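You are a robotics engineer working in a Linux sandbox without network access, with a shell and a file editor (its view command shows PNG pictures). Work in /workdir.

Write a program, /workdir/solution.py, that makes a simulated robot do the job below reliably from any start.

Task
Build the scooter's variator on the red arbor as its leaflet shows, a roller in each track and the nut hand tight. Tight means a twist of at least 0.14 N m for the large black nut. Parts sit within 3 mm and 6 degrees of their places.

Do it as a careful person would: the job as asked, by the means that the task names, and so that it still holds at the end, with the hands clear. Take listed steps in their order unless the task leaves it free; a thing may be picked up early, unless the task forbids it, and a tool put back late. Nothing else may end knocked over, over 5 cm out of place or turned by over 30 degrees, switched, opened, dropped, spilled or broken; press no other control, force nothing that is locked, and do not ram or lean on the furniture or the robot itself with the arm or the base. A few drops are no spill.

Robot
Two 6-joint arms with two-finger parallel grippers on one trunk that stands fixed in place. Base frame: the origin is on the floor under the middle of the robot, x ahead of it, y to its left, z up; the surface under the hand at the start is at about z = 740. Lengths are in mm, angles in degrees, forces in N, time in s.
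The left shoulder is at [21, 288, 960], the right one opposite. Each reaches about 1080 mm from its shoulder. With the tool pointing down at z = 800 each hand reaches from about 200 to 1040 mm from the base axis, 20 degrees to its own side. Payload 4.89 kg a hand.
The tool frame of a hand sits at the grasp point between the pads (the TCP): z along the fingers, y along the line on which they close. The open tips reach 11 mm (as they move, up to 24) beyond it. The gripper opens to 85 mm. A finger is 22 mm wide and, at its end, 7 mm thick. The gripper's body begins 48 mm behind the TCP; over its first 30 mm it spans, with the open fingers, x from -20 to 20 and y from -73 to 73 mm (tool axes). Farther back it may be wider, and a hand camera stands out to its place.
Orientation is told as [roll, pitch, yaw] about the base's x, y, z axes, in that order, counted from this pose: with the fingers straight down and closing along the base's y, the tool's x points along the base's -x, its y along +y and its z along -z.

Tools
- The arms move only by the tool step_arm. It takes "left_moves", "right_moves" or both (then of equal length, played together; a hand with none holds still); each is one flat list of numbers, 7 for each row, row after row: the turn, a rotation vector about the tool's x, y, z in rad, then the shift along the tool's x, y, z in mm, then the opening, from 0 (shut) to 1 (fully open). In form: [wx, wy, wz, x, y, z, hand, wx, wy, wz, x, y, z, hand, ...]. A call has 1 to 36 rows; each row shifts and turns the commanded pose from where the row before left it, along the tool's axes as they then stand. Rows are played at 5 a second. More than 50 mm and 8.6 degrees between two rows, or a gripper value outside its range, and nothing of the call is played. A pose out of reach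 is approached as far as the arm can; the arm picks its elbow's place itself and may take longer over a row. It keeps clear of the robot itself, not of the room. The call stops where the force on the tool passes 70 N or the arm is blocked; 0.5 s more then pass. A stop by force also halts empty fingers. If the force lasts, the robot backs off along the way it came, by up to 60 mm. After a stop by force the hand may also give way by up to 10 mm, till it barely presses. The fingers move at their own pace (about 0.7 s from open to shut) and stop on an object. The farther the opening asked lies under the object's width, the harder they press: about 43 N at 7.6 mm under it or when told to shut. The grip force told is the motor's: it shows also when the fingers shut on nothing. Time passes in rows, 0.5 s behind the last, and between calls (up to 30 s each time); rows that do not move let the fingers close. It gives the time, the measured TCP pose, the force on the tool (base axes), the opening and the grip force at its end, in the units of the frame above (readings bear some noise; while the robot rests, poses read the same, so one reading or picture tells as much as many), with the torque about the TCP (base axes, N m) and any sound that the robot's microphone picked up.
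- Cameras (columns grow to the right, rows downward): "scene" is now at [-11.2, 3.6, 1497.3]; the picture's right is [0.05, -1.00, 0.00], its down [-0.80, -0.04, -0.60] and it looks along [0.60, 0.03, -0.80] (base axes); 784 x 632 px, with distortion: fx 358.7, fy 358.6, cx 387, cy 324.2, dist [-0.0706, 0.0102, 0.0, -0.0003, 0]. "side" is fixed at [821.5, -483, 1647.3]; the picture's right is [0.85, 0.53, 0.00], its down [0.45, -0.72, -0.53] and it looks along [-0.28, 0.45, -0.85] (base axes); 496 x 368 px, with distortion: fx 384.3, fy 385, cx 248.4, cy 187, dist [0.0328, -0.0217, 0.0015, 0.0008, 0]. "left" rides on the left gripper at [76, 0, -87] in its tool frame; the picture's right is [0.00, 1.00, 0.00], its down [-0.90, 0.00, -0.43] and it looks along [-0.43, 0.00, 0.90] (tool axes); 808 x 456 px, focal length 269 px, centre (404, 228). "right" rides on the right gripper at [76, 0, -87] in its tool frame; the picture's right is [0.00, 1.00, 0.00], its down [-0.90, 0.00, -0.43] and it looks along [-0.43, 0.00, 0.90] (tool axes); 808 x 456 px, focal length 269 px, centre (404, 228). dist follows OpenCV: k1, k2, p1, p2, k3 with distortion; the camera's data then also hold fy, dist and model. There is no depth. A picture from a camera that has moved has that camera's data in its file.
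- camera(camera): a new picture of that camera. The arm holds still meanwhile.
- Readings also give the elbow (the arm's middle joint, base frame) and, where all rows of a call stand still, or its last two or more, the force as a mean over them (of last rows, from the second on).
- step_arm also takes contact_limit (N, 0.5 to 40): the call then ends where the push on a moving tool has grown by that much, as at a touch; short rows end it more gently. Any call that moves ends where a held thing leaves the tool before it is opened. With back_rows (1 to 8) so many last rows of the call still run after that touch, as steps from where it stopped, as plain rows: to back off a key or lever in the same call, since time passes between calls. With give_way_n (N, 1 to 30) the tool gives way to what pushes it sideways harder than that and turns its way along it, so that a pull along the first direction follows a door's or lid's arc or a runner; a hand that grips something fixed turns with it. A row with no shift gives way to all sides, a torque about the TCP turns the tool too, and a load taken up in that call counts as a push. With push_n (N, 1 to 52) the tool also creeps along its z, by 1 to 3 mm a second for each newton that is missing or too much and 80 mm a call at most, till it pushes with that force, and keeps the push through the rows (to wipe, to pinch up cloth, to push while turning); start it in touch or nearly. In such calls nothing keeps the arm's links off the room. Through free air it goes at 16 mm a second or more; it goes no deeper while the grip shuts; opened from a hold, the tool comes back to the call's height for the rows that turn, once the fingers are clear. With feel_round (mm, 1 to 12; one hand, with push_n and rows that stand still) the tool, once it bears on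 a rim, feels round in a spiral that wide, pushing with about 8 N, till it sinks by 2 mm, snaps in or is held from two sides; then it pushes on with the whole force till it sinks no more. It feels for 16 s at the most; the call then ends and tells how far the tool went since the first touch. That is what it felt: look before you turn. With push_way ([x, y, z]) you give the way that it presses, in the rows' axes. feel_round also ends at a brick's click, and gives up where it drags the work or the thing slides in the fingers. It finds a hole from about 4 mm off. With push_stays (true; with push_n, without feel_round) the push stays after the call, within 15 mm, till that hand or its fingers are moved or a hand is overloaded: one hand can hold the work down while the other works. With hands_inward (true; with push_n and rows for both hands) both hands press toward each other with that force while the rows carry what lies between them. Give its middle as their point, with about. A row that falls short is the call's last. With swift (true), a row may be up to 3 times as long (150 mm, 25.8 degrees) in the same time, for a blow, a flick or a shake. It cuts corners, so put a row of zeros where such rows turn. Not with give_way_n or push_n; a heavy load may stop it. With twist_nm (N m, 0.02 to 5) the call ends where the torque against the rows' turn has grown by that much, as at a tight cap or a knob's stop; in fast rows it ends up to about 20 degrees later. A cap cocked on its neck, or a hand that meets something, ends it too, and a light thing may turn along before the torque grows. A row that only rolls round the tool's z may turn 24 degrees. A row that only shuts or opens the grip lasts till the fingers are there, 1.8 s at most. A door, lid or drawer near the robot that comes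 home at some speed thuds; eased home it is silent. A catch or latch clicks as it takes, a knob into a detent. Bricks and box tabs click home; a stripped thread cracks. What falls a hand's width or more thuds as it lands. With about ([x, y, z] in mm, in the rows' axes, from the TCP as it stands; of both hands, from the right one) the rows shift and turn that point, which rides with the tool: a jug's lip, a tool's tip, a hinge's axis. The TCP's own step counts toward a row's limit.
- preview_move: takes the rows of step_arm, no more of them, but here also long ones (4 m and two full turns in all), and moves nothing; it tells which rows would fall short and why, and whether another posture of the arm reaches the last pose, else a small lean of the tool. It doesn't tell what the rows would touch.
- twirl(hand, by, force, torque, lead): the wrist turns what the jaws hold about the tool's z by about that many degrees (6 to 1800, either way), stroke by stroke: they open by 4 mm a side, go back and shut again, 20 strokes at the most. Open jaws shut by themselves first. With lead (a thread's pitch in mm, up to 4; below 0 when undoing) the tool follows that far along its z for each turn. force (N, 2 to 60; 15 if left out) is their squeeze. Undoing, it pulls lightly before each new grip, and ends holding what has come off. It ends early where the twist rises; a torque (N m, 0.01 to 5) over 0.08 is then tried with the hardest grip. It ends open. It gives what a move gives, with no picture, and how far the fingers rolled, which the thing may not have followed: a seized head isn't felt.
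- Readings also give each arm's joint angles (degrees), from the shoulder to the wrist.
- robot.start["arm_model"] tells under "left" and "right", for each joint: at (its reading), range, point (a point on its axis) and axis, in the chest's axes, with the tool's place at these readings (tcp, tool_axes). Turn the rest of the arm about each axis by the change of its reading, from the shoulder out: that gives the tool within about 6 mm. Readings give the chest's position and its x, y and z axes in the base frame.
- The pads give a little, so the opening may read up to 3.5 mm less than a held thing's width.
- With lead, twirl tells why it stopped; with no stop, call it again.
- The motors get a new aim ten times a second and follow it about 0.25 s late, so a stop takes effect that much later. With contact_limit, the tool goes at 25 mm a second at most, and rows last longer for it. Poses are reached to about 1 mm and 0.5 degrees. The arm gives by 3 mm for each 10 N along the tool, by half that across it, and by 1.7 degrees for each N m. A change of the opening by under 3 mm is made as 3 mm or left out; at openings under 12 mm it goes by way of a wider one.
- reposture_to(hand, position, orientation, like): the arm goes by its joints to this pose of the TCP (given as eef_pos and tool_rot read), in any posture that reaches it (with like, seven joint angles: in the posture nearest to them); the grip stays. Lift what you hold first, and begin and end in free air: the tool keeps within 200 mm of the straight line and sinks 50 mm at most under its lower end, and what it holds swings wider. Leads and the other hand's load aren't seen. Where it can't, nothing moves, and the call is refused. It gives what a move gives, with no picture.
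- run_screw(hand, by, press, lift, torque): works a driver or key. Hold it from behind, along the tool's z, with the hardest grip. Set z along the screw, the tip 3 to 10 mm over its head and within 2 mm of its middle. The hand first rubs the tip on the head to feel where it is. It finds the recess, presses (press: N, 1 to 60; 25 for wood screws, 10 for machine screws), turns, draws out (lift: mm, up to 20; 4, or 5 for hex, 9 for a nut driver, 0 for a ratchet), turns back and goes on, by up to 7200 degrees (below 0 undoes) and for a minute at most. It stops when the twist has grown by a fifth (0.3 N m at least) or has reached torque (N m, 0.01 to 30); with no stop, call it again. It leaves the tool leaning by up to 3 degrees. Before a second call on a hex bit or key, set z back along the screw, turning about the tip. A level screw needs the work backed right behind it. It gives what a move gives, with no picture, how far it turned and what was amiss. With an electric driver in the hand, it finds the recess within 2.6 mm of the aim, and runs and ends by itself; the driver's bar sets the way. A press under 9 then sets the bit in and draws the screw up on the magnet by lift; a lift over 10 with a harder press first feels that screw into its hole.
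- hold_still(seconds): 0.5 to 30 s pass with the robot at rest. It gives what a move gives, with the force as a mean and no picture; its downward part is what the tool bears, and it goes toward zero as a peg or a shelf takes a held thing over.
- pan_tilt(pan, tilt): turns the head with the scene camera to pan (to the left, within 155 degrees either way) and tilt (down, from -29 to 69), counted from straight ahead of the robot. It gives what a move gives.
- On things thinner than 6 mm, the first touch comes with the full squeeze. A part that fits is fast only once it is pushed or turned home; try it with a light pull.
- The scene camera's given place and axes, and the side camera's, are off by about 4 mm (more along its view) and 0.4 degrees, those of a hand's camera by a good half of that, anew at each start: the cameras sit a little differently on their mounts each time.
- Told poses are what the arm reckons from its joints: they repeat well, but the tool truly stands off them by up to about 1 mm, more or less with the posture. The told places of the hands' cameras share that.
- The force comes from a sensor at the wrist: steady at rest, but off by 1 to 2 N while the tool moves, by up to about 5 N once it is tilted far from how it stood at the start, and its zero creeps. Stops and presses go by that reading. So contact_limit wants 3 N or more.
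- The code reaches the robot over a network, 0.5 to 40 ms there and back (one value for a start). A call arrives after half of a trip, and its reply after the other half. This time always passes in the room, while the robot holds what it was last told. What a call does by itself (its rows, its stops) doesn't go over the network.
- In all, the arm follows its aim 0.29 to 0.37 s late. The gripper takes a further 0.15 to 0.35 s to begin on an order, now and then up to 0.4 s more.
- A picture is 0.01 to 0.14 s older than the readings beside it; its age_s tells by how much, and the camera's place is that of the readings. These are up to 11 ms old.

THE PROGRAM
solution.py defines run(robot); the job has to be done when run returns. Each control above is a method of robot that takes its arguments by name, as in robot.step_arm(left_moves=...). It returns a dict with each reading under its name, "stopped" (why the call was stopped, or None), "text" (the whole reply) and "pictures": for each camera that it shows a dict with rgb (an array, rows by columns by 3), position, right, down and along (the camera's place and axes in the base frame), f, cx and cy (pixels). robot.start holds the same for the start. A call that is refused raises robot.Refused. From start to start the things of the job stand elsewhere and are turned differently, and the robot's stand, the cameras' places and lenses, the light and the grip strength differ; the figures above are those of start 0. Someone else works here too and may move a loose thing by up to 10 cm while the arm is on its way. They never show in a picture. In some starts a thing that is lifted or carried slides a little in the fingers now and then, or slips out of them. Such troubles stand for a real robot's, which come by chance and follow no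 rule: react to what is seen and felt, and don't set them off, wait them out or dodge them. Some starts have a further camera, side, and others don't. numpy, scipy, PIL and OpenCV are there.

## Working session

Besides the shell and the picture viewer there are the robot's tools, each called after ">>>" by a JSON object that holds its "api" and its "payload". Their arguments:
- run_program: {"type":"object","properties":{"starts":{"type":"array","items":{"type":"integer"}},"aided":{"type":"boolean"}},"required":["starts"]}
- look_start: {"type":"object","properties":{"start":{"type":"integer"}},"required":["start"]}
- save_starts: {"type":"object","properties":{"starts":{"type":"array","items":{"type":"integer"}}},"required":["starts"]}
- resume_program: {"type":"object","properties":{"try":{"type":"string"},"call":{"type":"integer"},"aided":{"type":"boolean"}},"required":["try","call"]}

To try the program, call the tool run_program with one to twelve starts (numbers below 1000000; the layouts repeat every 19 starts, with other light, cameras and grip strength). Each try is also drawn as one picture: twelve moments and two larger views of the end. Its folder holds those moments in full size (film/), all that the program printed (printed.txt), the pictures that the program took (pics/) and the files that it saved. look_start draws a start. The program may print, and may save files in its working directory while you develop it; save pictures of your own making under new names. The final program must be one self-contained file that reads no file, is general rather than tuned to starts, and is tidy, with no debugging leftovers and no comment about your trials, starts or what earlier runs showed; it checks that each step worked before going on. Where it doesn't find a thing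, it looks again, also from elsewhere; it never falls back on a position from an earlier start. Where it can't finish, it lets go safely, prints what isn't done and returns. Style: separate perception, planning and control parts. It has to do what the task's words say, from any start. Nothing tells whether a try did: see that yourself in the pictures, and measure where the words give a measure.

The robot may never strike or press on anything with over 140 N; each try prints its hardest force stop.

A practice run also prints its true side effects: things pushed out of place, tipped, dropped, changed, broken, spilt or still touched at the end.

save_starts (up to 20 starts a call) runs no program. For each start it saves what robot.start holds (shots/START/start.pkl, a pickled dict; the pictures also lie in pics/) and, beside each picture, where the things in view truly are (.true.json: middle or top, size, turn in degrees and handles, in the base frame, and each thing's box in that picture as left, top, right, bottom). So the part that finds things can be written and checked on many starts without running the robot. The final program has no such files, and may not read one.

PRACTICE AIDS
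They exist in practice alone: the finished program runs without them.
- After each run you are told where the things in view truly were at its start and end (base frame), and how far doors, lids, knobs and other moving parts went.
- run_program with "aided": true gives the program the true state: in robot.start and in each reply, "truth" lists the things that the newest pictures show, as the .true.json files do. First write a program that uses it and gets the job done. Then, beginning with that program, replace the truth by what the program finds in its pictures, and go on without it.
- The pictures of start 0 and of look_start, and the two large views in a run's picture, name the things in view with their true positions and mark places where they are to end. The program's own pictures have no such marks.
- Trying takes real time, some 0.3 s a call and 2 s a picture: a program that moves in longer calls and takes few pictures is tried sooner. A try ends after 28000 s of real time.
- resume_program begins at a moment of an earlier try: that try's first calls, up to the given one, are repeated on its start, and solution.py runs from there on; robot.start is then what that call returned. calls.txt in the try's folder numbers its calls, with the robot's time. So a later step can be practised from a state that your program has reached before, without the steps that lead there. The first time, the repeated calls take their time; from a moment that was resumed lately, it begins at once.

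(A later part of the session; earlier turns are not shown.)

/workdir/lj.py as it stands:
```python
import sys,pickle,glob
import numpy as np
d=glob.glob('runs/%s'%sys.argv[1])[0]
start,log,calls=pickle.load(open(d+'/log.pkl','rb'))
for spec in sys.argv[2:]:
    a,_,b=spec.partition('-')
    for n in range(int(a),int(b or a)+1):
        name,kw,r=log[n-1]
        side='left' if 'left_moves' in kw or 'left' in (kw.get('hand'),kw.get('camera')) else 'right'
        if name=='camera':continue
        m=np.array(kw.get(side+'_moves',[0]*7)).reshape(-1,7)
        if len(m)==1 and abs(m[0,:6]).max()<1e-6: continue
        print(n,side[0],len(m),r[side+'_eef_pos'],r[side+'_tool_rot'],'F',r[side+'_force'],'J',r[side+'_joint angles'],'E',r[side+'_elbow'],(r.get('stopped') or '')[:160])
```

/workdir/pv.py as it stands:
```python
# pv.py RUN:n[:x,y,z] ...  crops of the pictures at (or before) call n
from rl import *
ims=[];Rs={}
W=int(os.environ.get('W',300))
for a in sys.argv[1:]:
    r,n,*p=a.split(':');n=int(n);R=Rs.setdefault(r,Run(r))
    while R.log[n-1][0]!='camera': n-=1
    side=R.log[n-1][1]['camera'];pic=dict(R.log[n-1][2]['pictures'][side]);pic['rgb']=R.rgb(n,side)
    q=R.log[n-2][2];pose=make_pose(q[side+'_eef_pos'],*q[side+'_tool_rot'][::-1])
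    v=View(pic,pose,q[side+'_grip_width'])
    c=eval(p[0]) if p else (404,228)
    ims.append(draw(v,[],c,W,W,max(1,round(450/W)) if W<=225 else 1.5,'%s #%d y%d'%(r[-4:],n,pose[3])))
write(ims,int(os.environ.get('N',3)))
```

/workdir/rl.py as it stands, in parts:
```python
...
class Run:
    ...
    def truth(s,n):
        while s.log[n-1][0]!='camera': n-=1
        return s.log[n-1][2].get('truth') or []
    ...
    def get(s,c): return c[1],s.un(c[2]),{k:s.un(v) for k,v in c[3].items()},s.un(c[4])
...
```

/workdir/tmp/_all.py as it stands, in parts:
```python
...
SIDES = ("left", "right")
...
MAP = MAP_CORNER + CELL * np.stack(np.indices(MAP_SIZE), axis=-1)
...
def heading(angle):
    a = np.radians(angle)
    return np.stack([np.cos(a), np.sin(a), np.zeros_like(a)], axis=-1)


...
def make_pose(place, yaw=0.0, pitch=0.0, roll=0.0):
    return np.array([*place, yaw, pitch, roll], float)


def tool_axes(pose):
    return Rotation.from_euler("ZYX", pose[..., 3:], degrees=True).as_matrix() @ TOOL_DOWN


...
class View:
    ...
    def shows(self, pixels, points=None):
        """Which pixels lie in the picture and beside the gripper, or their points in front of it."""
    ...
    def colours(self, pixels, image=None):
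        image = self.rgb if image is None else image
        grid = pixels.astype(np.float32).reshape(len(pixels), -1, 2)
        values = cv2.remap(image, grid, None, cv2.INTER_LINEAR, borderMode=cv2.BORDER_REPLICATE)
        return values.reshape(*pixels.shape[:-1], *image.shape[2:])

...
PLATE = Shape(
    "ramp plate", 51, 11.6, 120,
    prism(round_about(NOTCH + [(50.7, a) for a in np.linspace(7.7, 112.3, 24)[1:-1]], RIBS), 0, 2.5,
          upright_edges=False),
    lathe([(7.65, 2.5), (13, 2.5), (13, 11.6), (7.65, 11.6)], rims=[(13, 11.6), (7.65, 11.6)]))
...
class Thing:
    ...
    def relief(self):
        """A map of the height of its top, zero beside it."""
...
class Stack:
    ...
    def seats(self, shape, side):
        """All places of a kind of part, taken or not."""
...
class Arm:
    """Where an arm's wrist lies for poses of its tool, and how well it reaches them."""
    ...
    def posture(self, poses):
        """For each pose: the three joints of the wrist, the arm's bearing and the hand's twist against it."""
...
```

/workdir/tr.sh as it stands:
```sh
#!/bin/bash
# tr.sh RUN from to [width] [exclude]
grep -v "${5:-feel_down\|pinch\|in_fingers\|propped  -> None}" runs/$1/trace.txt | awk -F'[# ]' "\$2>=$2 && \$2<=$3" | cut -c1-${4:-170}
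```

>>> {"api": "run_program", "payload": {"starts": [1,3,4,6,8,9,11,12], "aided": true}}

```text
start 1: the program ran to its end; ended at 2444 s after 1457 calls; force stops 0; side effects: none; picture: runs/026_start1/film.png
truly, at the start (base frame, mm): vaned pulley face middle [519.0, 95.0, 757.0], turned 141.0 degrees; ribbed roller cup middle [579.0, 277.0, 760.0], turned 85.0 degrees; notched ramp plate middle [736.0, 134.0, 746.0], turned 85.0 degrees; starter gear middle [790.0, 310.0, 745.0], turned 46.0 degrees; wide copper shim middle [753.0, -231.0, 760.0], turned -90.0 degrees; steel drive sleeve middle [726.0, -125.0, 755.0], turned -52.0 degrees; gold washer middle [754.0, -334.0, 760.0], turned -90.0 degrees; blue roller weight middle [575.0, -238.0, 759.0], turned 0.0 degrees; blue roller weight middle [576.0, -308.0, 759.0], turned 0.0 degrees; blue roller weight middle [576.0, -378.0, 759.0], turned 0.0 degrees; blue roller weight middle [625.0, -237.0, 759.0], turned 0.0 degrees; blue roller weight middle [626.0, -307.0, 759.0], turned 0.0 degrees; blue roller weight middle [626.0, -377.0, 759.0], turned 0.0 degrees; cream slide piece middle [773.0, -39.0, 749.0], turned -3.0 degrees; cream slide piece middle [843.0, -331.0, 749.0], turned 145.0 degrees; cream slide piece middle [400.0, -243.0, 749.0], turned -91.0 degrees
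truly, at the end (base frame, mm): vaned pulley face middle [626.0, -60.0, 793.0], turned 120.0 degrees; ribbed roller cup middle [626.0, -60.0, 831.0], turned 30.0 degrees; notched ramp plate middle [626.0, -60.0, 847.0], turned 30.0 degrees; starter gear middle [784.0, 298.0, 745.0], turned 53.0 degrees; wide copper shim middle [625.0, -59.0, 811.0], turned -96.0 degrees; steel drive sleeve middle [626.0, -60.0, 826.0], turned -7.0 degrees; gold washer middle [754.0, -334.0, 760.0], turned -90.0 degrees; blue roller weight middle [601.0, -74.0, 831.0], turned -150.0 degrees; blue roller weight middle [652.0, -74.0, 831.0], turned -30.0 degrees; blue roller weight middle [626.0, -31.0, 831.0], turned 90.0 degrees; blue roller weight middle [651.0, -45.0, 831.0], turned 30.0 degrees; blue roller weight middle [627.0, -89.0, 831.0], turned 91.0 degrees; blue roller weight middle [601.0, -46.0, 831.0], turned 150.0 degrees; cream slide piece middle [647.0, -23.0, 846.0], turned 59.0 degrees; cream slide piece middle [647.0, -97.0, 846.0], turned -61.0 degrees; cream slide piece middle [582.0, -60.0, 846.0], turned -179.0 degrees
drop face; drop sleeve; drop cup; drop roller; drop plate; drop piece; drop gear; Stopped: no starter gear was found
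Not done: starter gear, gold washer, nut, tightening the nut
calls 1457 real 3040 cpu 368 {'ste': 2347, 'cam': 221} setbacks 8

start 3: the program ran to its end; ended at 2513 s after 1379 calls; force stops 0; side effects: none; picture: runs/026_start3/film.png
truly, at the start (base frame, mm): vaned pulley face middle [453.0, 45.0, 757.0], turned -160.0 degrees; ribbed roller cup middle [391.0, 201.0, 760.0], turned -57.0 degrees; notched ramp plate middle [746.0, -79.0, 746.0], turned -86.0 degrees; starter gear middle [671.0, 382.0, 745.0], turned 24.0 degrees; wide copper shim middle [757.0, -200.0, 760.0], turned -81.0 degrees; steel drive sleeve middle [819.0, -407.0, 751.0], turned 4.0 degrees; gold washer middle [773.0, -302.0, 760.0], turned -81.0 degrees; blue roller weight middle [582.0, -233.0, 759.0], turned 9.0 degrees; blue roller weight middle [593.0, -302.0, 759.0], turned 9.0 degrees; blue roller weight middle [604.0, -371.0, 759.0], turned 9.0 degrees; blue roller weight middle [632.0, -225.0, 759.0], turned 9.0 degrees; blue roller weight middle [643.0, -294.0, 759.0], turned 9.0 degrees; blue roller weight middle [654.0, -363.0, 759.0], turned 9.0 degrees; cream slide piece middle [770.0, -367.0, 759.0], turned 116.0 degrees; cream slide piece middle [459.0, -318.0, 749.0], turned -38.0 degrees; cream slide piece middle [469.0, -193.0, 749.0], turned -78.0 degrees
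truly, at the end (base frame, mm): vaned pulley face middle [599.0, -46.0, 793.0], turned -133.0 degrees; ribbed roller cup middle [599.0, -46.0, 831.0], turned -92.0 degrees; notched ramp plate middle [599.0, -46.0, 847.0], turned -92.0 degrees; starter gear middle [600.0, -46.0, 858.0], turned -18.0 degrees; wide copper shim middle [599.0, -46.0, 810.0], turned -88.0 degrees; steel drive sleeve middle [599.0, -46.0, 826.0], turned 140.0 degrees; gold washer middle [599.0, -45.0, 864.0], turned -86.0 degrees; blue roller weight middle [574.0, -60.0, 831.0], turned -151.0 degrees; blue roller weight middle [574.0, -31.0, 831.0], turned 148.0 degrees; blue roller weight middle [599.0, -74.0, 831.0], turned 88.0 degrees; blue roller weight middle [624.0, -31.0, 831.0], turned 28.0 degrees; blue roller weight middle [624.0, -61.0, 831.0], turned -31.0 degrees; blue roller weight middle [599.0, -17.0, 831.0], turned -92.0 degrees; cream slide piece middle [620.0, -84.0, 846.0], turned -61.0 degrees; cream slide piece middle [622.0, -8.0, 846.0], turned 58.0 degrees; cream slide piece middle [557.0, -44.0, 846.0], turned 178.0 degrees
drop face; drop sleeve; drop roller; drop roller; drop plate; drop piece; drop nut; The variator is built and its nut is hand tight.
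calls 1379 real 3069 cpu 229 {'ste': 2332, 'cam': 202, 'twi': 242} setbacks 7

start 4: the program ran to its end; ended at 1974 s after 1156 calls; force stops 0; side effects: none; picture: runs/026_start4/film.png
truly, at the start (base frame, mm): vaned pulley face middle [458.0, 178.0, 757.0], turned 57.0 degrees; ribbed roller cup middle [682.0, 406.0, 760.0], turned -175.0 degrees; notched ramp plate middle [678.0, 153.0, 746.0], turned -102.0 degrees; starter gear middle [736.0, 280.0, 745.0], turned 28.0 degrees; wide copper shim middle [710.0, -166.0, 760.0], turned -86.0 degrees; steel drive sleeve middle [480.0, 66.0, 755.0], turned 10.0 degrees; gold washer middle [717.0, -269.0, 760.0], turned -86.0 degrees; blue roller weight middle [533.0, -184.0, 759.0], turned 4.0 degrees; blue roller weight middle [538.0, -254.0, 759.0], turned 4.0 degrees; blue roller weight middle [543.0, -324.0, 759.0], turned 4.0 degrees; blue roller weight middle [583.0, -180.0, 759.0], turned 4.0 degrees; blue roller weight middle [588.0, -250.0, 759.0], turned 4.0 degrees; blue roller weight middle [593.0, -320.0, 759.0], turned 4.0 degrees; cream slide piece middle [715.0, 4.0, 749.0], turned 139.0 degrees; cream slide piece middle [672.0, -279.0, 759.0], turned 144.0 degrees; cream slide piece middle [861.0, -247.0, 749.0], turned 71.0 degrees
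truly, at the end (base frame, mm): 
drop face; drop sleeve; drop roller; drop roller; drop plate; drop piece; Stopped: there is no way to take the slide piece
Not done: slide piece, starter gear, gold washer, nut, tightening the nut
calls 1156 real 2506 cpu 331 {'ste': 1907, 'cam': 171} setbacks 16

start 6: the program ran to its end; ended at 3127 s after 1864 calls; force stops 0; side effects: none; picture: runs/026_start6/film.png
truly, at the start (base frame, mm): vaned pulley face middle [494.0, 177.0, 757.0], turned 58.0 degrees; ribbed roller cup middle [576.0, 410.0, 760.0], turned 77.0 degrees; notched ramp plate middle [689.0, 164.0, 746.0], turned 65.0 degrees; starter gear middle [859.0, 334.0, 745.0], turned -28.0 degrees; wide copper shim middle [699.0, -145.0, 760.0], turned -93.0 degrees; steel drive sleeve middle [662.0, -41.0, 755.0], turned 121.0 degrees; gold washer middle [694.0, -248.0, 760.0], turned -93.0 degrees; blue roller weight middle [522.0, -140.0, 759.0], turned -3.0 degrees; blue roller weight middle [518.0, -210.0, 759.0], turned -3.0 degrees; blue roller weight middle [514.0, -280.0, 759.0], turned -3.0 degrees; blue roller weight middle [572.0, -143.0, 759.0], turned -3.0 degrees; blue roller weight middle [568.0, -213.0, 759.0], turned -3.0 degrees; blue roller weight middle [564.0, -283.0, 759.0], turned -3.0 degrees; cream slide piece middle [438.0, 6.0, 749.0], turned -176.0 degrees; cream slide piece middle [725.0, -8.0, 749.0], turned 125.0 degrees; cream slide piece middle [749.0, -61.0, 749.0], turned 22.0 degrees
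truly, at the end (base frame, mm): vaned pulley face middle [579.0, 35.0, 793.0], turned 0.0 degrees; ribbed roller cup middle [580.0, 35.0, 831.0], turned 27.0 degrees; notched ramp plate middle [579.0, 35.0, 847.0], turned 27.0 degrees; starter gear middle [578.0, 35.0, 858.0], turned -54.0 degrees; wide copper shim middle [579.0, 35.0, 810.0], turned -90.0 degrees; steel drive sleeve middle [579.0, 35.0, 826.0], turned 135.0 degrees; gold washer middle [578.0, 35.0, 864.0], turned -85.0 degrees; blue roller weight middle [579.0, 6.0, 831.0], turned -93.0 degrees; blue roller weight middle [555.0, 50.0, 831.0], turned 147.0 degrees; blue roller weight middle [605.0, 19.0, 831.0], turned -33.0 degrees; blue roller weight middle [555.0, 20.0, 831.0], turned -153.0 degrees; blue roller weight middle [580.0, 63.0, 831.0], turned 87.0 degrees; blue roller weight middle [605.0, 48.0, 831.0], turned 27.0 degrees; cream slide piece middle [537.0, 37.0, 845.0], turned 177.0 degrees; cream slide piece middle [603.0, 71.0, 846.0], turned 57.0 degrees; cream slide piece middle [599.0, -3.0, 846.0], turned -63.0 degrees
drop face; drop roller; drop roller; drop plate; drop washer; drop nut; The variator is built and its nut is hand tight.
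calls 1864 real 3816 cpu 267 {'ste': 3001, 'cam': 259, 'twi': 225} setbacks 10

start 8: the program ran to its end; ended at 1949 s after 1112 calls; force stops 0; side effects: none; picture: runs/026_start8/film.png
truly, at the start (base frame, mm): vaned pulley face middle [557.0, 226.0, 757.0], turned 11.0 degrees; ribbed roller cup middle [604.0, 403.0, 760.0], turned 159.0 degrees; notched ramp plate middle [720.0, 236.0, 746.0], turned -9.0 degrees; starter gear middle [775.0, 116.0, 745.0], turned -180.0 degrees; wide copper shim middle [674.0, -74.0, 760.0], turned -85.0 degrees; steel drive sleeve middle [692.0, -281.0, 751.0], turned 6.0 degrees; gold washer middle [683.0, -176.0, 760.0], turned -85.0 degrees; blue roller weight middle [498.0, -95.0, 759.0], turned 5.0 degrees; blue roller weight middle [504.0, -165.0, 759.0], turned 5.0 degrees; blue roller weight middle [510.0, -234.0, 759.0], turned 5.0 degrees; blue roller weight middle [547.0, -90.0, 759.0], turned 5.0 degrees; blue roller weight middle [554.0, -160.0, 759.0], turned 5.0 degrees; blue roller weight middle [560.0, -230.0, 759.0], turned 5.0 degrees; cream slide piece middle [680.0, 92.0, 759.0], turned -119.0 degrees; cream slide piece middle [489.0, -125.0, 759.0], turned -175.0 degrees; cream slide piece middle [755.0, 38.0, 749.0], turned 133.0 degrees
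truly, at the end (base frame, mm): vaned pulley face middle [644.0, 66.0, 793.0], turned 6.0 degrees; ribbed roller cup middle [645.0, 67.0, 831.0], turned 141.0 degrees; notched ramp plate middle [643.0, 66.0, 847.0], turned -97.0 degrees; starter gear middle [775.0, 116.0, 745.0], turned -180.0 degrees; wide copper shim middle [643.0, 66.0, 811.0], turned -84.0 degrees; steel drive sleeve middle [644.0, 67.0, 826.0], turned 139.0 degrees; gold washer middle [683.0, -176.0, 760.0], turned -85.0 degrees; blue roller weight middle [622.0, 84.0, 831.0], turned 141.0 degrees; blue roller weight middle [672.0, 77.0, 831.0], turned 21.0 degrees; blue roller weight middle [648.0, 95.0, 831.0], turned -99.0 degrees; blue roller weight middle [667.0, 48.0, 831.0], turned -40.0 degrees; blue roller weight middle [617.0, 57.0, 831.0], turned -159.0 degrees; blue roller weight middle [639.0, 38.0, 831.0], turned -100.0 degrees; cream slide piece middle [660.0, 27.0, 846.0], turned -68.0 degrees; cream slide piece middle [389.0, -132.0, 747.0], turned 28.0 degrees; cream slide piece middle [761.0, -14.0, 749.0], turned 147.0 degrees
drop roller; drop roller; drop plate; drop piece; Stopped: the left arm did not get there
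Not done: slide piece, starter gear, gold washer, nut, tightening the nut
calls 1112 real 2478 cpu 343 {'ste': 1880, 'cam': 163} setbacks 14

start 9: the program ran to its end; ended at 2778 s after 1558 calls; force stops 0; side effects: none; picture: runs/026_start9/film.png
truly, at the start (base frame, mm): vaned pulley face middle [442.0, 91.0, 757.0], turned 124.0 degrees; ribbed roller cup middle [555.0, 283.0, 760.0], turned 56.0 degrees; notched ramp plate middle [743.0, 114.0, 746.0], turned -170.0 degrees; starter gear middle [829.0, 277.0, 745.0], turned 73.0 degrees; wide copper shim middle [709.0, -158.0, 760.0], turned -95.0 degrees; steel drive sleeve middle [379.0, -184.0, 755.0], turned -43.0 degrees; gold washer middle [700.0, -261.0, 760.0], turned -95.0 degrees; blue roller weight middle [531.0, -147.0, 759.0], turned -5.0 degrees; blue roller weight middle [525.0, -217.0, 759.0], turned -5.0 degrees; blue roller weight middle [519.0, -287.0, 759.0], turned -5.0 degrees; blue roller weight middle [581.0, -152.0, 759.0], turned -5.0 degrees; blue roller weight middle [575.0, -221.0, 759.0], turned -5.0 degrees; blue roller weight middle [569.0, -291.0, 759.0], turned -5.0 degrees; cream slide piece middle [674.0, 109.0, 749.0], turned 94.0 degrees; cream slide piece middle [766.0, -107.0, 749.0], turned -119.0 degrees; cream slide piece middle [490.0, -62.0, 749.0], turned -141.0 degrees
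truly, at the end (base frame, mm): vaned pulley face middle [605.0, 14.0, 793.0], turned 134.0 degrees; ribbed roller cup middle [605.0, 14.0, 831.0], turned 33.0 degrees; notched ramp plate middle [605.0, 15.0, 847.0], turned 153.0 degrees; starter gear middle [605.0, 15.0, 858.0], turned 49.0 degrees; wide copper shim middle [605.0, 15.0, 810.0], turned -79.0 degrees; steel drive sleeve middle [605.0, 15.0, 826.0], turned -82.0 degrees; gold washer middle [605.0, 14.0, 864.0], turned -179.0 degrees; blue roller weight middle [629.0, 30.0, 830.0], turned 34.0 degrees; blue roller weight middle [606.0, -15.0, 830.0], turned -87.0 degrees; blue roller weight middle [579.0, 27.0, 831.0], turned 154.0 degrees; blue roller weight middle [580.0, -2.0, 830.0], turned -147.0 degrees; blue roller weight middle [631.0, 0.0, 830.0], turned -26.0 degrees; blue roller weight middle [604.0, 43.0, 831.0], turned 94.0 degrees; cream slide piece middle [628.0, -22.0, 845.0], turned -57.0 degrees; cream slide piece middle [561.0, 12.0, 845.0], turned -176.0 degrees; cream slide piece middle [624.0, 53.0, 845.0], turned 63.0 degrees
drop face; drop sleeve; drop roller; drop piece; drop piece; drop washer; drop nut; The variator is built and its nut is hand tight.
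calls 1558 real 3411 cpu 317 {'ste': 2560, 'cam': 237, 'twi': 239} setbacks 7

start 11: the program ran to its end; ended at 3119 s after 1783 calls; force stops 0; side effects: none; picture: runs/026_start11/film.png
truly, at the start (base frame, mm): vaned pulley face middle [587.0, 147.0, 757.0], turned 143.0 degrees; ribbed roller cup middle [659.0, 353.0, 760.0], turned 150.0 degrees; notched ramp plate middle [737.0, 206.0, 746.0], turned -88.0 degrees; starter gear middle [810.0, 370.0, 745.0], turned 69.0 degrees; wide copper shim middle [757.0, -174.0, 760.0], turned -78.0 degrees; steel drive sleeve middle [795.0, -73.0, 755.0], turned 139.0 degrees; gold washer middle [778.0, -275.0, 760.0], turned -78.0 degrees; blue roller weight middle [584.0, -214.0, 759.0], turned 12.0 degrees; blue roller weight middle [598.0, -283.0, 759.0], turned 12.0 degrees; blue roller weight middle [612.0, -352.0, 759.0], turned 12.0 degrees; blue roller weight middle [633.0, -204.0, 759.0], turned 12.0 degrees; blue roller weight middle [647.0, -273.0, 759.0], turned 12.0 degrees; blue roller weight middle [661.0, -342.0, 759.0], turned 12.0 degrees; cream slide piece middle [621.0, -67.0, 759.0], turned -18.0 degrees; cream slide piece middle [749.0, 95.0, 749.0], turned 83.0 degrees; cream slide piece middle [550.0, -117.0, 749.0], turned 144.0 degrees
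truly, at the end (base frame, mm): vaned pulley face middle [665.0, -19.0, 793.0], turned 138.0 degrees; ribbed roller cup middle [666.0, -20.0, 831.0], turned 157.0 degrees; notched ramp plate middle [665.0, -19.0, 847.0], turned -83.0 degrees; starter gear middle [665.0, -18.0, 858.0], turned 42.0 degrees; wide copper shim middle [664.0, -19.0, 811.0], turned -79.0 degrees; steel drive sleeve middle [666.0, -19.0, 826.0], turned 134.0 degrees; gold washer middle [682.0, -53.0, 853.0], turned -45.0 degrees; blue roller weight middle [642.0, -36.0, 831.0], turned -144.0 degrees; blue roller weight middle [639.0, -9.0, 831.0], turned 157.0 degrees; blue roller weight middle [663.0, 9.0, 831.0], turned -83.0 degrees; blue roller weight middle [689.0, -3.0, 831.0], turned 39.0 degrees; blue roller weight middle [692.0, -31.0, 831.0], turned -23.0 degrees; blue roller weight middle [669.0, -48.0, 831.0], turned -84.0 degrees; cream slide piece middle [683.0, 21.0, 846.0], turned 67.0 degrees; cream slide piece middle [623.0, -25.0, 846.0], turned -173.0 degrees; cream slide piece middle [692.0, -54.0, 846.0], turned -53.0 degrees
drop face; drop cup; drop roller; drop plate; drop piece; drop piece; drop washer; Stopped: there is no way to take the gold washer
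Not done: gold washer, nut, tightening the nut
calls 1783 real 3933 cpu 620 {'ste': 2920, 'cam': 256} setbacks 17

start 12: the program ran to its end; ended at 2167 s after 1270 calls; force stops 0; side effects: none; picture: runs/026_start12/film.png
truly, at the start (base frame, mm): vaned pulley face middle [501.0, 129.0, 757.0], turned 132.0 degrees; ribbed roller cup middle [634.0, 450.0, 760.0], turned 96.0 degrees; notched ramp plate middle [782.0, 237.0, 746.0], turned 20.0 degrees; starter gear middle [651.0, 237.0, 745.0], turned 13.0 degrees; wide copper shim middle [774.0, -69.0, 760.0], turned -92.0 degrees; steel drive sleeve middle [801.0, 132.0, 755.0], turned 50.0 degrees; gold washer middle [770.0, -172.0, 760.0], turned -92.0 degrees; blue roller weight middle [596.0, -68.0, 759.0], turned -2.0 degrees; blue roller weight middle [594.0, -138.0, 759.0], turned -2.0 degrees; blue roller weight middle [592.0, -208.0, 759.0], turned -2.0 degrees; blue roller weight middle [646.0, -70.0, 759.0], turned -2.0 degrees; blue roller weight middle [644.0, -140.0, 759.0], turned -2.0 degrees; blue roller weight middle [642.0, -210.0, 759.0], turned -2.0 degrees; cream slide piece middle [893.0, -202.0, 749.0], turned 16.0 degrees; cream slide piece middle [482.0, -198.0, 749.0], turned 107.0 degrees; cream slide piece middle [791.0, 72.0, 749.0], turned 89.0 degrees
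truly, at the end (base frame, mm): vaned pulley face middle [683.0, 92.0, 793.0], turned 143.0 degrees; ribbed roller cup middle [683.0, 91.0, 831.0], turned 30.0 degrees; notched ramp plate middle [683.0, 91.0, 847.0], turned 30.0 degrees; starter gear middle [683.0, 91.0, 858.0], turned 34.0 degrees; wide copper shim middle [683.0, 91.0, 810.0], turned -82.0 degrees; steel drive sleeve middle [683.0, 91.0, 826.0], turned 52.0 degrees; gold washer middle [682.0, 91.0, 864.0], turned 2.0 degrees; blue roller weight middle [683.0, 120.0, 831.0], turned 90.0 degrees; blue roller weight middle [683.0, 62.0, 831.0], turned -90.0 degrees; blue roller weight middle [708.0, 77.0, 831.0], turned -30.0 degrees; blue roller weight middle [658.0, 105.0, 831.0], turned 150.0 degrees; blue roller weight middle [658.0, 77.0, 831.0], turned -150.0 degrees; blue roller weight middle [708.0, 106.0, 831.0], turned 30.0 degrees; cream slide piece middle [705.0, 129.0, 846.0], turned 59.0 degrees; cream slide piece middle [641.0, 91.0, 846.0], turned -180.0 degrees; cream slide piece middle [704.0, 54.0, 846.0], turned -60.0 degrees
drop face; drop sleeve; drop cup; drop roller; drop roller; drop gear; The variator is built and its nut is hand tight.
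calls 1270 real 2727 cpu 203 {'ste': 2007, 'cam': 201, 'twi': 243} setbacks 7
```

```bash
cd /workdir; for s in 1 4 8 11; do echo == $s; n=$(grep DROP runs/026_start$s/trace.txt | tail -1 | cut -d' ' -f1 | tr -d '#'); ./tr.sh 026_start$s $n 9999 165 | head -17; done
```

```text
== 1
#1318 DROP starter gear 4 [765.8, 255.1, 839.3, -1.8, 0.0, 0.2]
#1319 SETBACK a part has slipped out of the fingers
#1326   read_stack  -> [] []
#1338   read_stack  -> [] []
#1338   stray_on_stack  -> None 
#1338 survey_table []
#1378   fallen_part [gear] -> <gear [783.9, 299.3, 744.5] y-175.8 l0.5 s0.40 ~rter gear[-0.1, 1.3, -0.5] y53 t0> 
#1378 survey_table []
#1417   fallen_part [gear] -> <gear [783.7, 299.0, 744.8] y118.7 l0.4 s0.45 ~rter gear[-0.3, 1.0, -0.2] y53 t0> 
#1417 survey_table []
#1456   fallen_part [gear] -> <gear [783.9, 299.1, 744.3] y-126.8 l0.7 s0.39 ~rter gear[-0.1, 1.1, -0.7] y53 t0> 
== 4
#1024 DROP slide piece 9 [680.8, -12.5, 893.8, -54.6, 0.4, 0.0]
#1025 SETBACK a part has slipped out of the fingers
#1032   read_stack  -> [] [<plate [596.0, -2.5, 845.7] y-145.9 l2.9 s0.44>]
#1044   read_stack  -> [] [<plate [596.9, -4.1, 845.2] y-84.9 l3.2 s0.39>]
#1044   stray_on_stack  -> None 
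#1051   examine [[672.5, -279.0, 758.5]] -> None 
#1051 SETBACK the slide piece is not where it was
#1059   examine [[861.1, -247.1, 748.2]] -> <piece [860.9, -246.9, 748.3] y70.9 l0.1 s0.64> 
#1059 pick [{r [860.9, -246.9, 773.2, 70.9, -0.0] w19/33 c0.3 f0}]
#1074   check_hold  -> [0.2 0.0] <piece [630.7, 20.1, 868.5] y35.3 l0.2 s0.45>
#1087   read_stack  -> [] [<plate [598.4, -4.0, 845.9] y-74.2 l3.2 s0.45>]
#1100   read_stack  -> [] [<plate [597.5, -2.8, 845.5] y-77.1 l3.2 s0.41>]
#1100   stray_on_stack  -> <piece [628.8, 23.7, 841.8] y37.6 l36.4 s0.48> 
#1107   examine [[628.8, 23.7, 841.8]] -> <piece [632.5, 26.6, 834.6] y39.3 l6.3 s0.50> 
#1107 SETBACK there is no way to take the slide piece
#1113   examine [[632.5, 26.6, 834.6]] -> <piece [633.6, 25.0, 834.9] y39.1 l12.1 s0.49> 
#1113 SETBACK there is no way to take the slide piece
== 8
#987 DROP slide piece 3 [744.5, -4.3, 863.8, -24.9, 0.2, -0.4]
#988 SETBACK a part has slipped out of the fingers
#995   read_stack  -> [] [<piece [659.7, 26.6, 845.6] y-67.8 l0.3 s0.58 ~ide piece[-0.3, -0.4, -0.4] y-68 t0> <plate [643.1, 66.0, 847.5] y172.5 l0.6 s0.65 ~amp plat
#1007   read_stack  -> [] [<piece [660.0, 26.5, 845.3] y-68.3 l0.7 s0.61 ~ide piece[-0.0, -0.5, -0.7] y-68 t0> <plate [643.0, 66.2, 847.4] y172.9 l0.5 s0.67 ~amp pla
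#1007   stray_on_stack  -> None 
#1014   examine [[489.5, -126.5, 759.4]] -> <piece [489.8, -125.7, 760.0] y-18.0 l104.4 s0.50 ~ide piece[0.8, -0.7, 1.0] y-175 t100> 
#1014 pick [{r [476.3, -121.3, 777.3, -18.0, -35.0] w20/34 c1.0 f90}]
#1026 put_down [90]
#1037   examine [[398.3, -127.7, 760.6]] -> <piece [389.0, -131.5, 747.6] y26.8 l97.9 s0.46 ~ide piece[-0.0, 0.5, 0.6] y28 t90> 
#1037 pick [{l [373.1, -139.6, 763.8, -153.2, 55.0] w19/33 c3.3 f-90}]
#1039 SETBACK the left arm did not get there
#1045   examine [[389.0, -131.5, 747.6]] -> <piece [388.9, -131.9, 747.2] y27.0 l88.1 s0.44 ~ide piece[-0.1, 0.1, 0.2] y28 t90> 
#1045 pick [{l [372.8, -140.1, 763.8, -153.0, 55.0] w19/33 c3.6 f-90}]
#1047 SETBACK the left arm did not get there
#1053   examine [[388.9, -131.9, 747.2]] -> <piece [389.9, -131.1, 747.1] y29.6 l98.0 s0.40 ~ide piece[0.9, 0.9, 0.1] y28 t90> 
#1053 pick [{l [374.4, -139.9, 763.8, -150.4, 55.0] w19/33 c3.5 f-90}]
#1055 SETBACK the left arm did not get there
== 11
#1507 DROP gold washer 11 [663.3, -19.0, 911.8, 26.3, -0.1, 0.2]
#1508 SETBACK a part has slipped out of the fingers
#1515   read_stack  -> [] []
#1527   read_stack  -> [] []
#1527   stray_on_stack  -> None 
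#1527 survey_table []
#1575   examine [[758.6, -173.8]] -> None 
#1581   examine [[779.5, -275.2]] -> None 
#1588   examine [[664.0, -426.0]] -> None 
#1596   examine [[720.0, -422.0]] -> None 
#1604   examine [[670.0, -490.0]] -> None 
#1612   examine [[724.0, -626.0]] -> None 
#1620   examine [[730.0, -482.0]] -> None 
#1628   examine [[832.0, -408.0]] -> None 
#1628 survey_table []
#1676   examine [[758.6, -173.8]] -> None 
#1682   examine [[779.5, -275.2]] -> None 
```

```bash
cd /workdir; n=$(grep "DROP ramp" runs/026_start4/trace.txt | tail -1 | cut -d' ' -f1 | tr -d '#'); ./tr.sh 026_start4 $((n-20)) 1024 175 "pinch\|propped  -> None"; python3 lj.py 026_start8 1026-1030 1038-1039 | cut -c1-260; ./tr.sh 026_start8 1020 1032 170 zzz; ./tr.sh 026_start11 1682 9999 150 | grep -v None | head -8; W=220 python3 pv.py 026_start4:1044:597,-3,845 026_start4:1107:597,-3,845 026_start11:1527:665,-19,850
```

```text
#972   examine [[677.6, 151.6, 746.0]] -> <plate [677.8, 152.7, 745.6] y47.7 l0.2 s0.67 ~amp plate[-0.2, -0.3, -0.4] y-102 t0> 
#972 pick [{l [677.8, 152.6, 768.0, -12.3, -0.1] w26/40 c0.0 f0}]
#980   feel_down [768.0] -> -0.2 [677.6, 154.1, 767.8, -12.4, 0.1, 0.4] F[0.6, 0.2, 0.2] w40.3
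#986   in_fingers  -> <plate [677.5, 154.0, 745.5] y47.5 l0.1 s0.70 ~amp plate[-0.5, 0.0, -0.5] y-102 t0> w24.9 in tool [0.0, -0.2, 22.3]
#989 DROP ramp plate 7 [599.3, -0.1, 923.3, 28.9, 0.4, 0.4]
#990 SETBACK a part has slipped out of the fingers
#1000   caught_on_post  -> None 
#1006   read_stack  -> [] [<plate [597.2, 0.3, 845.7] y158.3 l2.8 s0.47>]
#1006 do_step [piece]
#1012   examine [[746.5, -29.4, 748.1]] -> <piece [746.0, -28.2, 747.8] y108.3 l0.0 s0.59> 
#1012 pick [{l [746.0, -28.2, 772.6, -71.7, -0.0] w19/33 c0.3 f0}]
#1018   feel_down [772.6] -> -0.8 [745.6, -27.9, 771.8, -71.8, 0.2, -0.2] F[0.1, 0.2, 0.7] w33.3
#1021   in_fingers  -> <piece [745.4, -28.0, 747.8] y108.2 l0.0 s0.66> w18.8 in tool [-0.1, -0.2, 24.0]
#1024 DROP slide piece 9 [680.8, -12.5, 893.8, -54.6, 0.4, 0.0]
1026 r 2 [475.7, -120.6, 796.7] [-0.4, -35.1, -17.8] F [1.4, -0.8, -0.8] J [33.0, 30.1, 0.0, 132.1, 185.9, 116.7, 45.2] E [235.1, -298.1, 1327.9] 
1027 r 23 [418.1, -123.4, 779.3] [1.8, 69.3, 14.3] F [1.6, -0.1, 0.8] J [19.3, 52.0, 0.0, 80.2, 63.0, 83.5, 1.8] E [374.1, -303.1, 1222.0] 
1028 r 13 [418.3, -123.6, 769.8] [1.8, 69.1, 14.3] F [0.3, 0.7, 0.9] J [19.3, 52.8, 0.0, 80.3, 64.1, 83.5, 1.8] E [377.0, -301.1, 1217.0] stopped in row 7 (right hand): the force on the tool changed by as much as was asked; the commanded pose now lies on the r
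1029 r 3 [418.3, -123.6, 769.8] [1.8, 69.1, 14.3] F [0.5, 0.5, 0.4] J [19.3, 52.8, 0.0, 80.3, 64.1, 83.5, 1.8] E [377.0, -301.1, 1217.0] 
1030 r 3 [418.4, -123.5, 805.2] [1.8, 69.1, 14.3] F [1.8, 0.1, 0.2] J [19.3, 49.6, 0.0, 80.2, 60.8, 83.5, 1.8] E [362.9, -306.1, 1236.0] 
1038 l 19 [378.6, -137.2, 807.6] [0.2, 42.0, -135.2] F [-0.3, 0.4, 0.2] J [62.1, 43.6, 0.0, 87.0, 116.1, 129.9, -67.8] E [191.0, 156.9, 1268.0] 
1039 l 6 [386.8, -132.5, 806.7] [-0.1, 25.3, -111.4] F [0.1, 0.4, 0.7] J [55.1, 41.5, 0.0, 83.9, 110.6, 110.8, -53.6] E [215.0, 184.9, 1278.0] 
#1022   feel_down [777.3] -> 0.0 [476.8, -120.5, 777.3, -17.8, -35.2, -0.4] F[1.4, 0.0, -0.1] w34.4
#1023   pinch [20.1] -> True 
#1025   in_fingers  -> <piece [490.0, -124.6, 759.8] y-17.8 l104.4 s0.42 ~ide piece[1.0, -0.6, -0.2] y177 t100> w19.2 in tool [-1.3, 0.3, 22.4]
#1026 put_down [90]
#1028   feel_down [754.9] -> 14.9 [418.3, -123.6, 769.8, 14.3, 69.1, 1.8] F[0.3, 0.7, 0.9] w19.2
#1689   propped  -> <washer [588.1, 27.4, 752.6] y2.8 l64.5 s0.50> 
#1689   examine [[586.0, 24.0]] -> <washer [588.1, 27.4, 752.6] y2.8 l64.5 s0.50> 
#1697   examine [[588.1, 27.4, 752.6]] -> <washer [588.4, 21.9, 754.0] y-4.4 l66.8 s0.53> 
#1697 pick [{r [576.6, 20.5, 771.0, 6.9, -35.0] w27/41 c14.3 f0}]
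#1701 SETBACK the gold washer is not to be seen under the hand
#1709   examine [[588.4, 21.9, 754.0]] -> <washer [589.6, 16.1, 752.7] y96.8 l66.8 s0.56> 
#1709 pick [{r [579.4, 14.9, 770.8, 6.7, -35.0] w27/41 c15.2 f0}]
#1713 SETBACK the gold washer is not to be seen under the hand
```

View /workdir/tmp/a.png

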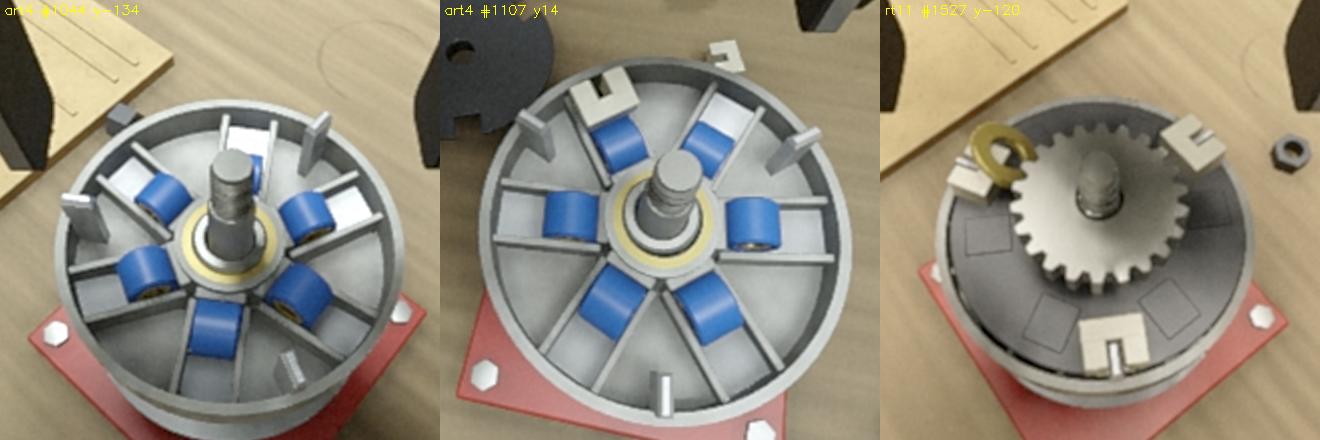

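```bash
cd /workdir; cat > t32.py <<'E'
from rl import *
R=Run('026_start8');print(R.start['arm_model']['left']['range'],R.start['arm_model']['right']['range'])
J={s:[] for s in SIDES};P={s:[] for s in SIDES}
for r in sorted(glob.glob('runs/02[56]*')):
    R=Run(r[5:]);arms={s:Arm(R.start,s) for s in SIDES}
    for name,kw,q in R.log:
        if name=='step_arm':
            s='left' if 'left_moves' in kw else 'right';p=make_pose(q[s+'_eef_pos'],*q[s+'_tool_rot'][::-1])
            J[s].append(q[s+'_joint angles'])
            if abs(p[4])>10:
                f=arms[s].posture(p[None])[1][0];P[s].append((q[s+'_joint angles'][5]-90,np.degrees(np.arcsin(tool_axes(p)[:,2]@heading(f+90)))))
for s in SIDES: print(s,np.min(J[s],0),np.max(J[s],0),np.polyfit(*np.array(P[s]).T,1))
def hs(thing,views):
    points = np.column_stack([MAP[thing.relief > 0], thing.relief[thing.relief > 0]]);hues=[]
    for view in views:
        pixels = view.pixels(points);hues += list(view.colours(pixels[:, None], view.hues)[view.shows(pixels, points), 0])
    return np.percentile(hues,[50,90,95]).round(2)
for r in sorted(glob.glob('runs/02[456]*')):
    R=Run(r[5:])
    for c in R.calls:
        if c[1]=='read_stack' and c[2][1][1]=='ramp plate' and len(c[2][2])==2:
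            st,sh,vs,side=R.get(c)[1];tr=[t for t in R.truth(c[0]) if 'ramp' in t['name']]
            print(r[5:],c[0],hs(st.seats(PLATE,side)[0],vs),int(tr[0]['centre'][2]) if tr else None,end=' | ')
E
python3 t32.py
```

```text
[[-170.0, 170.0], [-95.0, 112.0], [0.0, 0.0], [2.0, 164.0], [-66.0, 273.0], [-170.0, 170.0], [-175.0, 175.0]] [[-170.0, 170.0], [-95.0, 112.0], [0.0, 0.0], [2.0, 164.0], [-66.0, 273.0], [-170.0, 170.0], [-175.0, 175.0]]
left [ -36.1  -27.7    0.    27.7   54.2   35.8 -159.9] [ 62.7  69.5   0.  148.9 204.2 131.1 163.9] [0.99986997 0.00246852]
right [ -42.1  -25.3    0.    20.    42.3   34.9 -164. ] [ 50.   79.7   0.  152.3 224.3 144.8 159.5] [-1.00028782e+00 -6.87092106e-05]
024_start10 613 [0.46 0.49 0.5 ] 847 | 024_start12 543 [0.42 0.45 0.45] 847 | 024_start14 734 [0.46 0.49 0.5 ] 847 | 024_start16 584 [0.43 0.46 0.47] 847 | 024_start17 547 [0.43 0.44 0.45] 847 | 024_start18 643 [0.42 0.43 0.43] 847 | 024_start7 578 [0.54 0.55 0.56] 847 | 025_start18 920 [0.37 1.36 1.65] 746 | 025_start22 906 [0.36 1.4  1.71] 746 | 025_start22 950 [0.41 0.42 0.42] 847 | 025_start5 801 [0.4  0.42 0.43] 847 | 026_start1 947 [0.41 1.4  1.7 ] 746 | 026_start1 1034 [0.44 0.48 0.48] 847 | 026_start11 926 [0.35 1.27 1.59] 746 | 026_start11 1017 [0.4  0.41 0.41] 847 | 026_start12 988 [0.44 0.46 0.46] 847 | 026_start3 899 [0.33 1.3  1.56] 753 | 026_start3 985 [0.44 0.45 0.45] 847 | 026_start4 1006 [0.43 1.42 1.74] None | 026_start6 922 [0.5  1.62 1.89] 753 | 026_start6 1010 [0.6  0.62 0.62] 847 | 026_start8 843 [0.42 1.49 1.78] 751 | 026_start8 927 [0.46 0.5  0.51] 847 | 026_start9 864 [0.49 0.52 0.52] 847 | 
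```

```bash
cd /workdir; cat > t32.py <<'E'
from rl import *
X=[]
for r in sorted(glob.glob('runs/02[3456]*')):
    R=Run(r[5:]);arms={s:Arm(R.start,s) for s in SIDES}
    for n,(name,kw,q) in enumerate(R.log):
        if name=='step_arm':
            s='left' if 'left_moves' in kw else 'right';p=make_pose(q[s+'_eef_pos'],*q[s+'_tool_rot'][::-1])
            j=arms[s].posture(p[None])[0][0];X.append((j[:,0].min().round(),r[5:],n+1,s,p.round().tolist(),j.round().tolist(),[k for k in q if k not in R.log[0][2]]))
last=set()
for x in sorted(X)[:200]:
    if x[1] not in last and len(last)<7: print(x);last.add(x[1])
print([x for x in X if x[1]=='026_start8' and x[2]==1038]); a=arms['left'];print(a.hand,a.link,a.offset,a.span,a.pivot)
E
python3 t32.py
```

```text
(np.float64(155.0), '025_start19', 1069, 'left', [239.0, 140.0, 805.0, -75.0, 0.0, 0.0], [[238.0, 140.0, 1047.0], [155.0, 195.0, 1047.0], [229.0, 307.0, 1047.0]], ["left joints allow a turn about the tool's z of"])
(np.float64(159.0), '026_start11', 1096, 'right', [367.0, -115.0, 809.0, -6.0, -35.0, 0.0], [[228.0, -100.0, 1007.0], [159.0, -159.0, 963.0], [246.0, -260.0, 963.0]], [])
(np.float64(190.0), '026_start4', 442, 'right', [394.0, -121.0, 794.0, 21.0, -35.0, 0.0], [[263.0, -171.0, 991.0], [190.0, -207.0, 934.0], [249.0, -327.0, 934.0]], [])
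(np.float64(218.0), '026_start6', 796, 'right', [411.0, -91.0, 789.0, 31.0, -35.0, -0.0], [[292.0, -162.0, 987.0], [218.0, -197.0, 930.0], [275.0, -318.0, 930.0]], [])
(np.float64(218.0), '026_start8', 1038, 'left', [379.0, -137.0, 808.0, -135.0, 42.0, 0.0], [[263.0, -251.0, 987.0], [218.0, -165.0, 1012.0], [336.0, -103.0, 1012.0]], ['left hand out of reach, approached as far as the arm can', "left joints allow a turn about the tool's z of"])
(np.float64(218.0), '026_start9', 1204, 'right', [414.0, -80.0, 809.0, -26.0, -35.0, 0.0], [[288.0, -20.0, 1007.0], [218.0, -87.0, 982.0], [310.0, -184.0, 982.0]], [])
(np.float64(232.0), '024_start16', 518, 'left', [295.0, -85.0, 806.0, -0.0, 0.0, 0.0], [[295.0, -86.0, 1048.0], [232.0, -8.0, 1048.0], [336.0, 76.0, 1048.0]], ["left joints allow a turn about the tool's z of"])
[(np.float64(218.0), '026_start8', 1038, 'left', [379.0, -137.0, 808.0, -135.0, 42.0, 0.0], [[263.0, -251.0, 987.0], [218.0, -165.0, 1012.0], [336.0, -103.0, 1012.0]], ['left hand out of reach, approached as far as the arm can', "left joints allow a turn about the tool's z of"])]
242.04674039818968 100.00711940905596 -133.98791682068799 817.059711725575 [ 59.9 420.2 959.9]
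```

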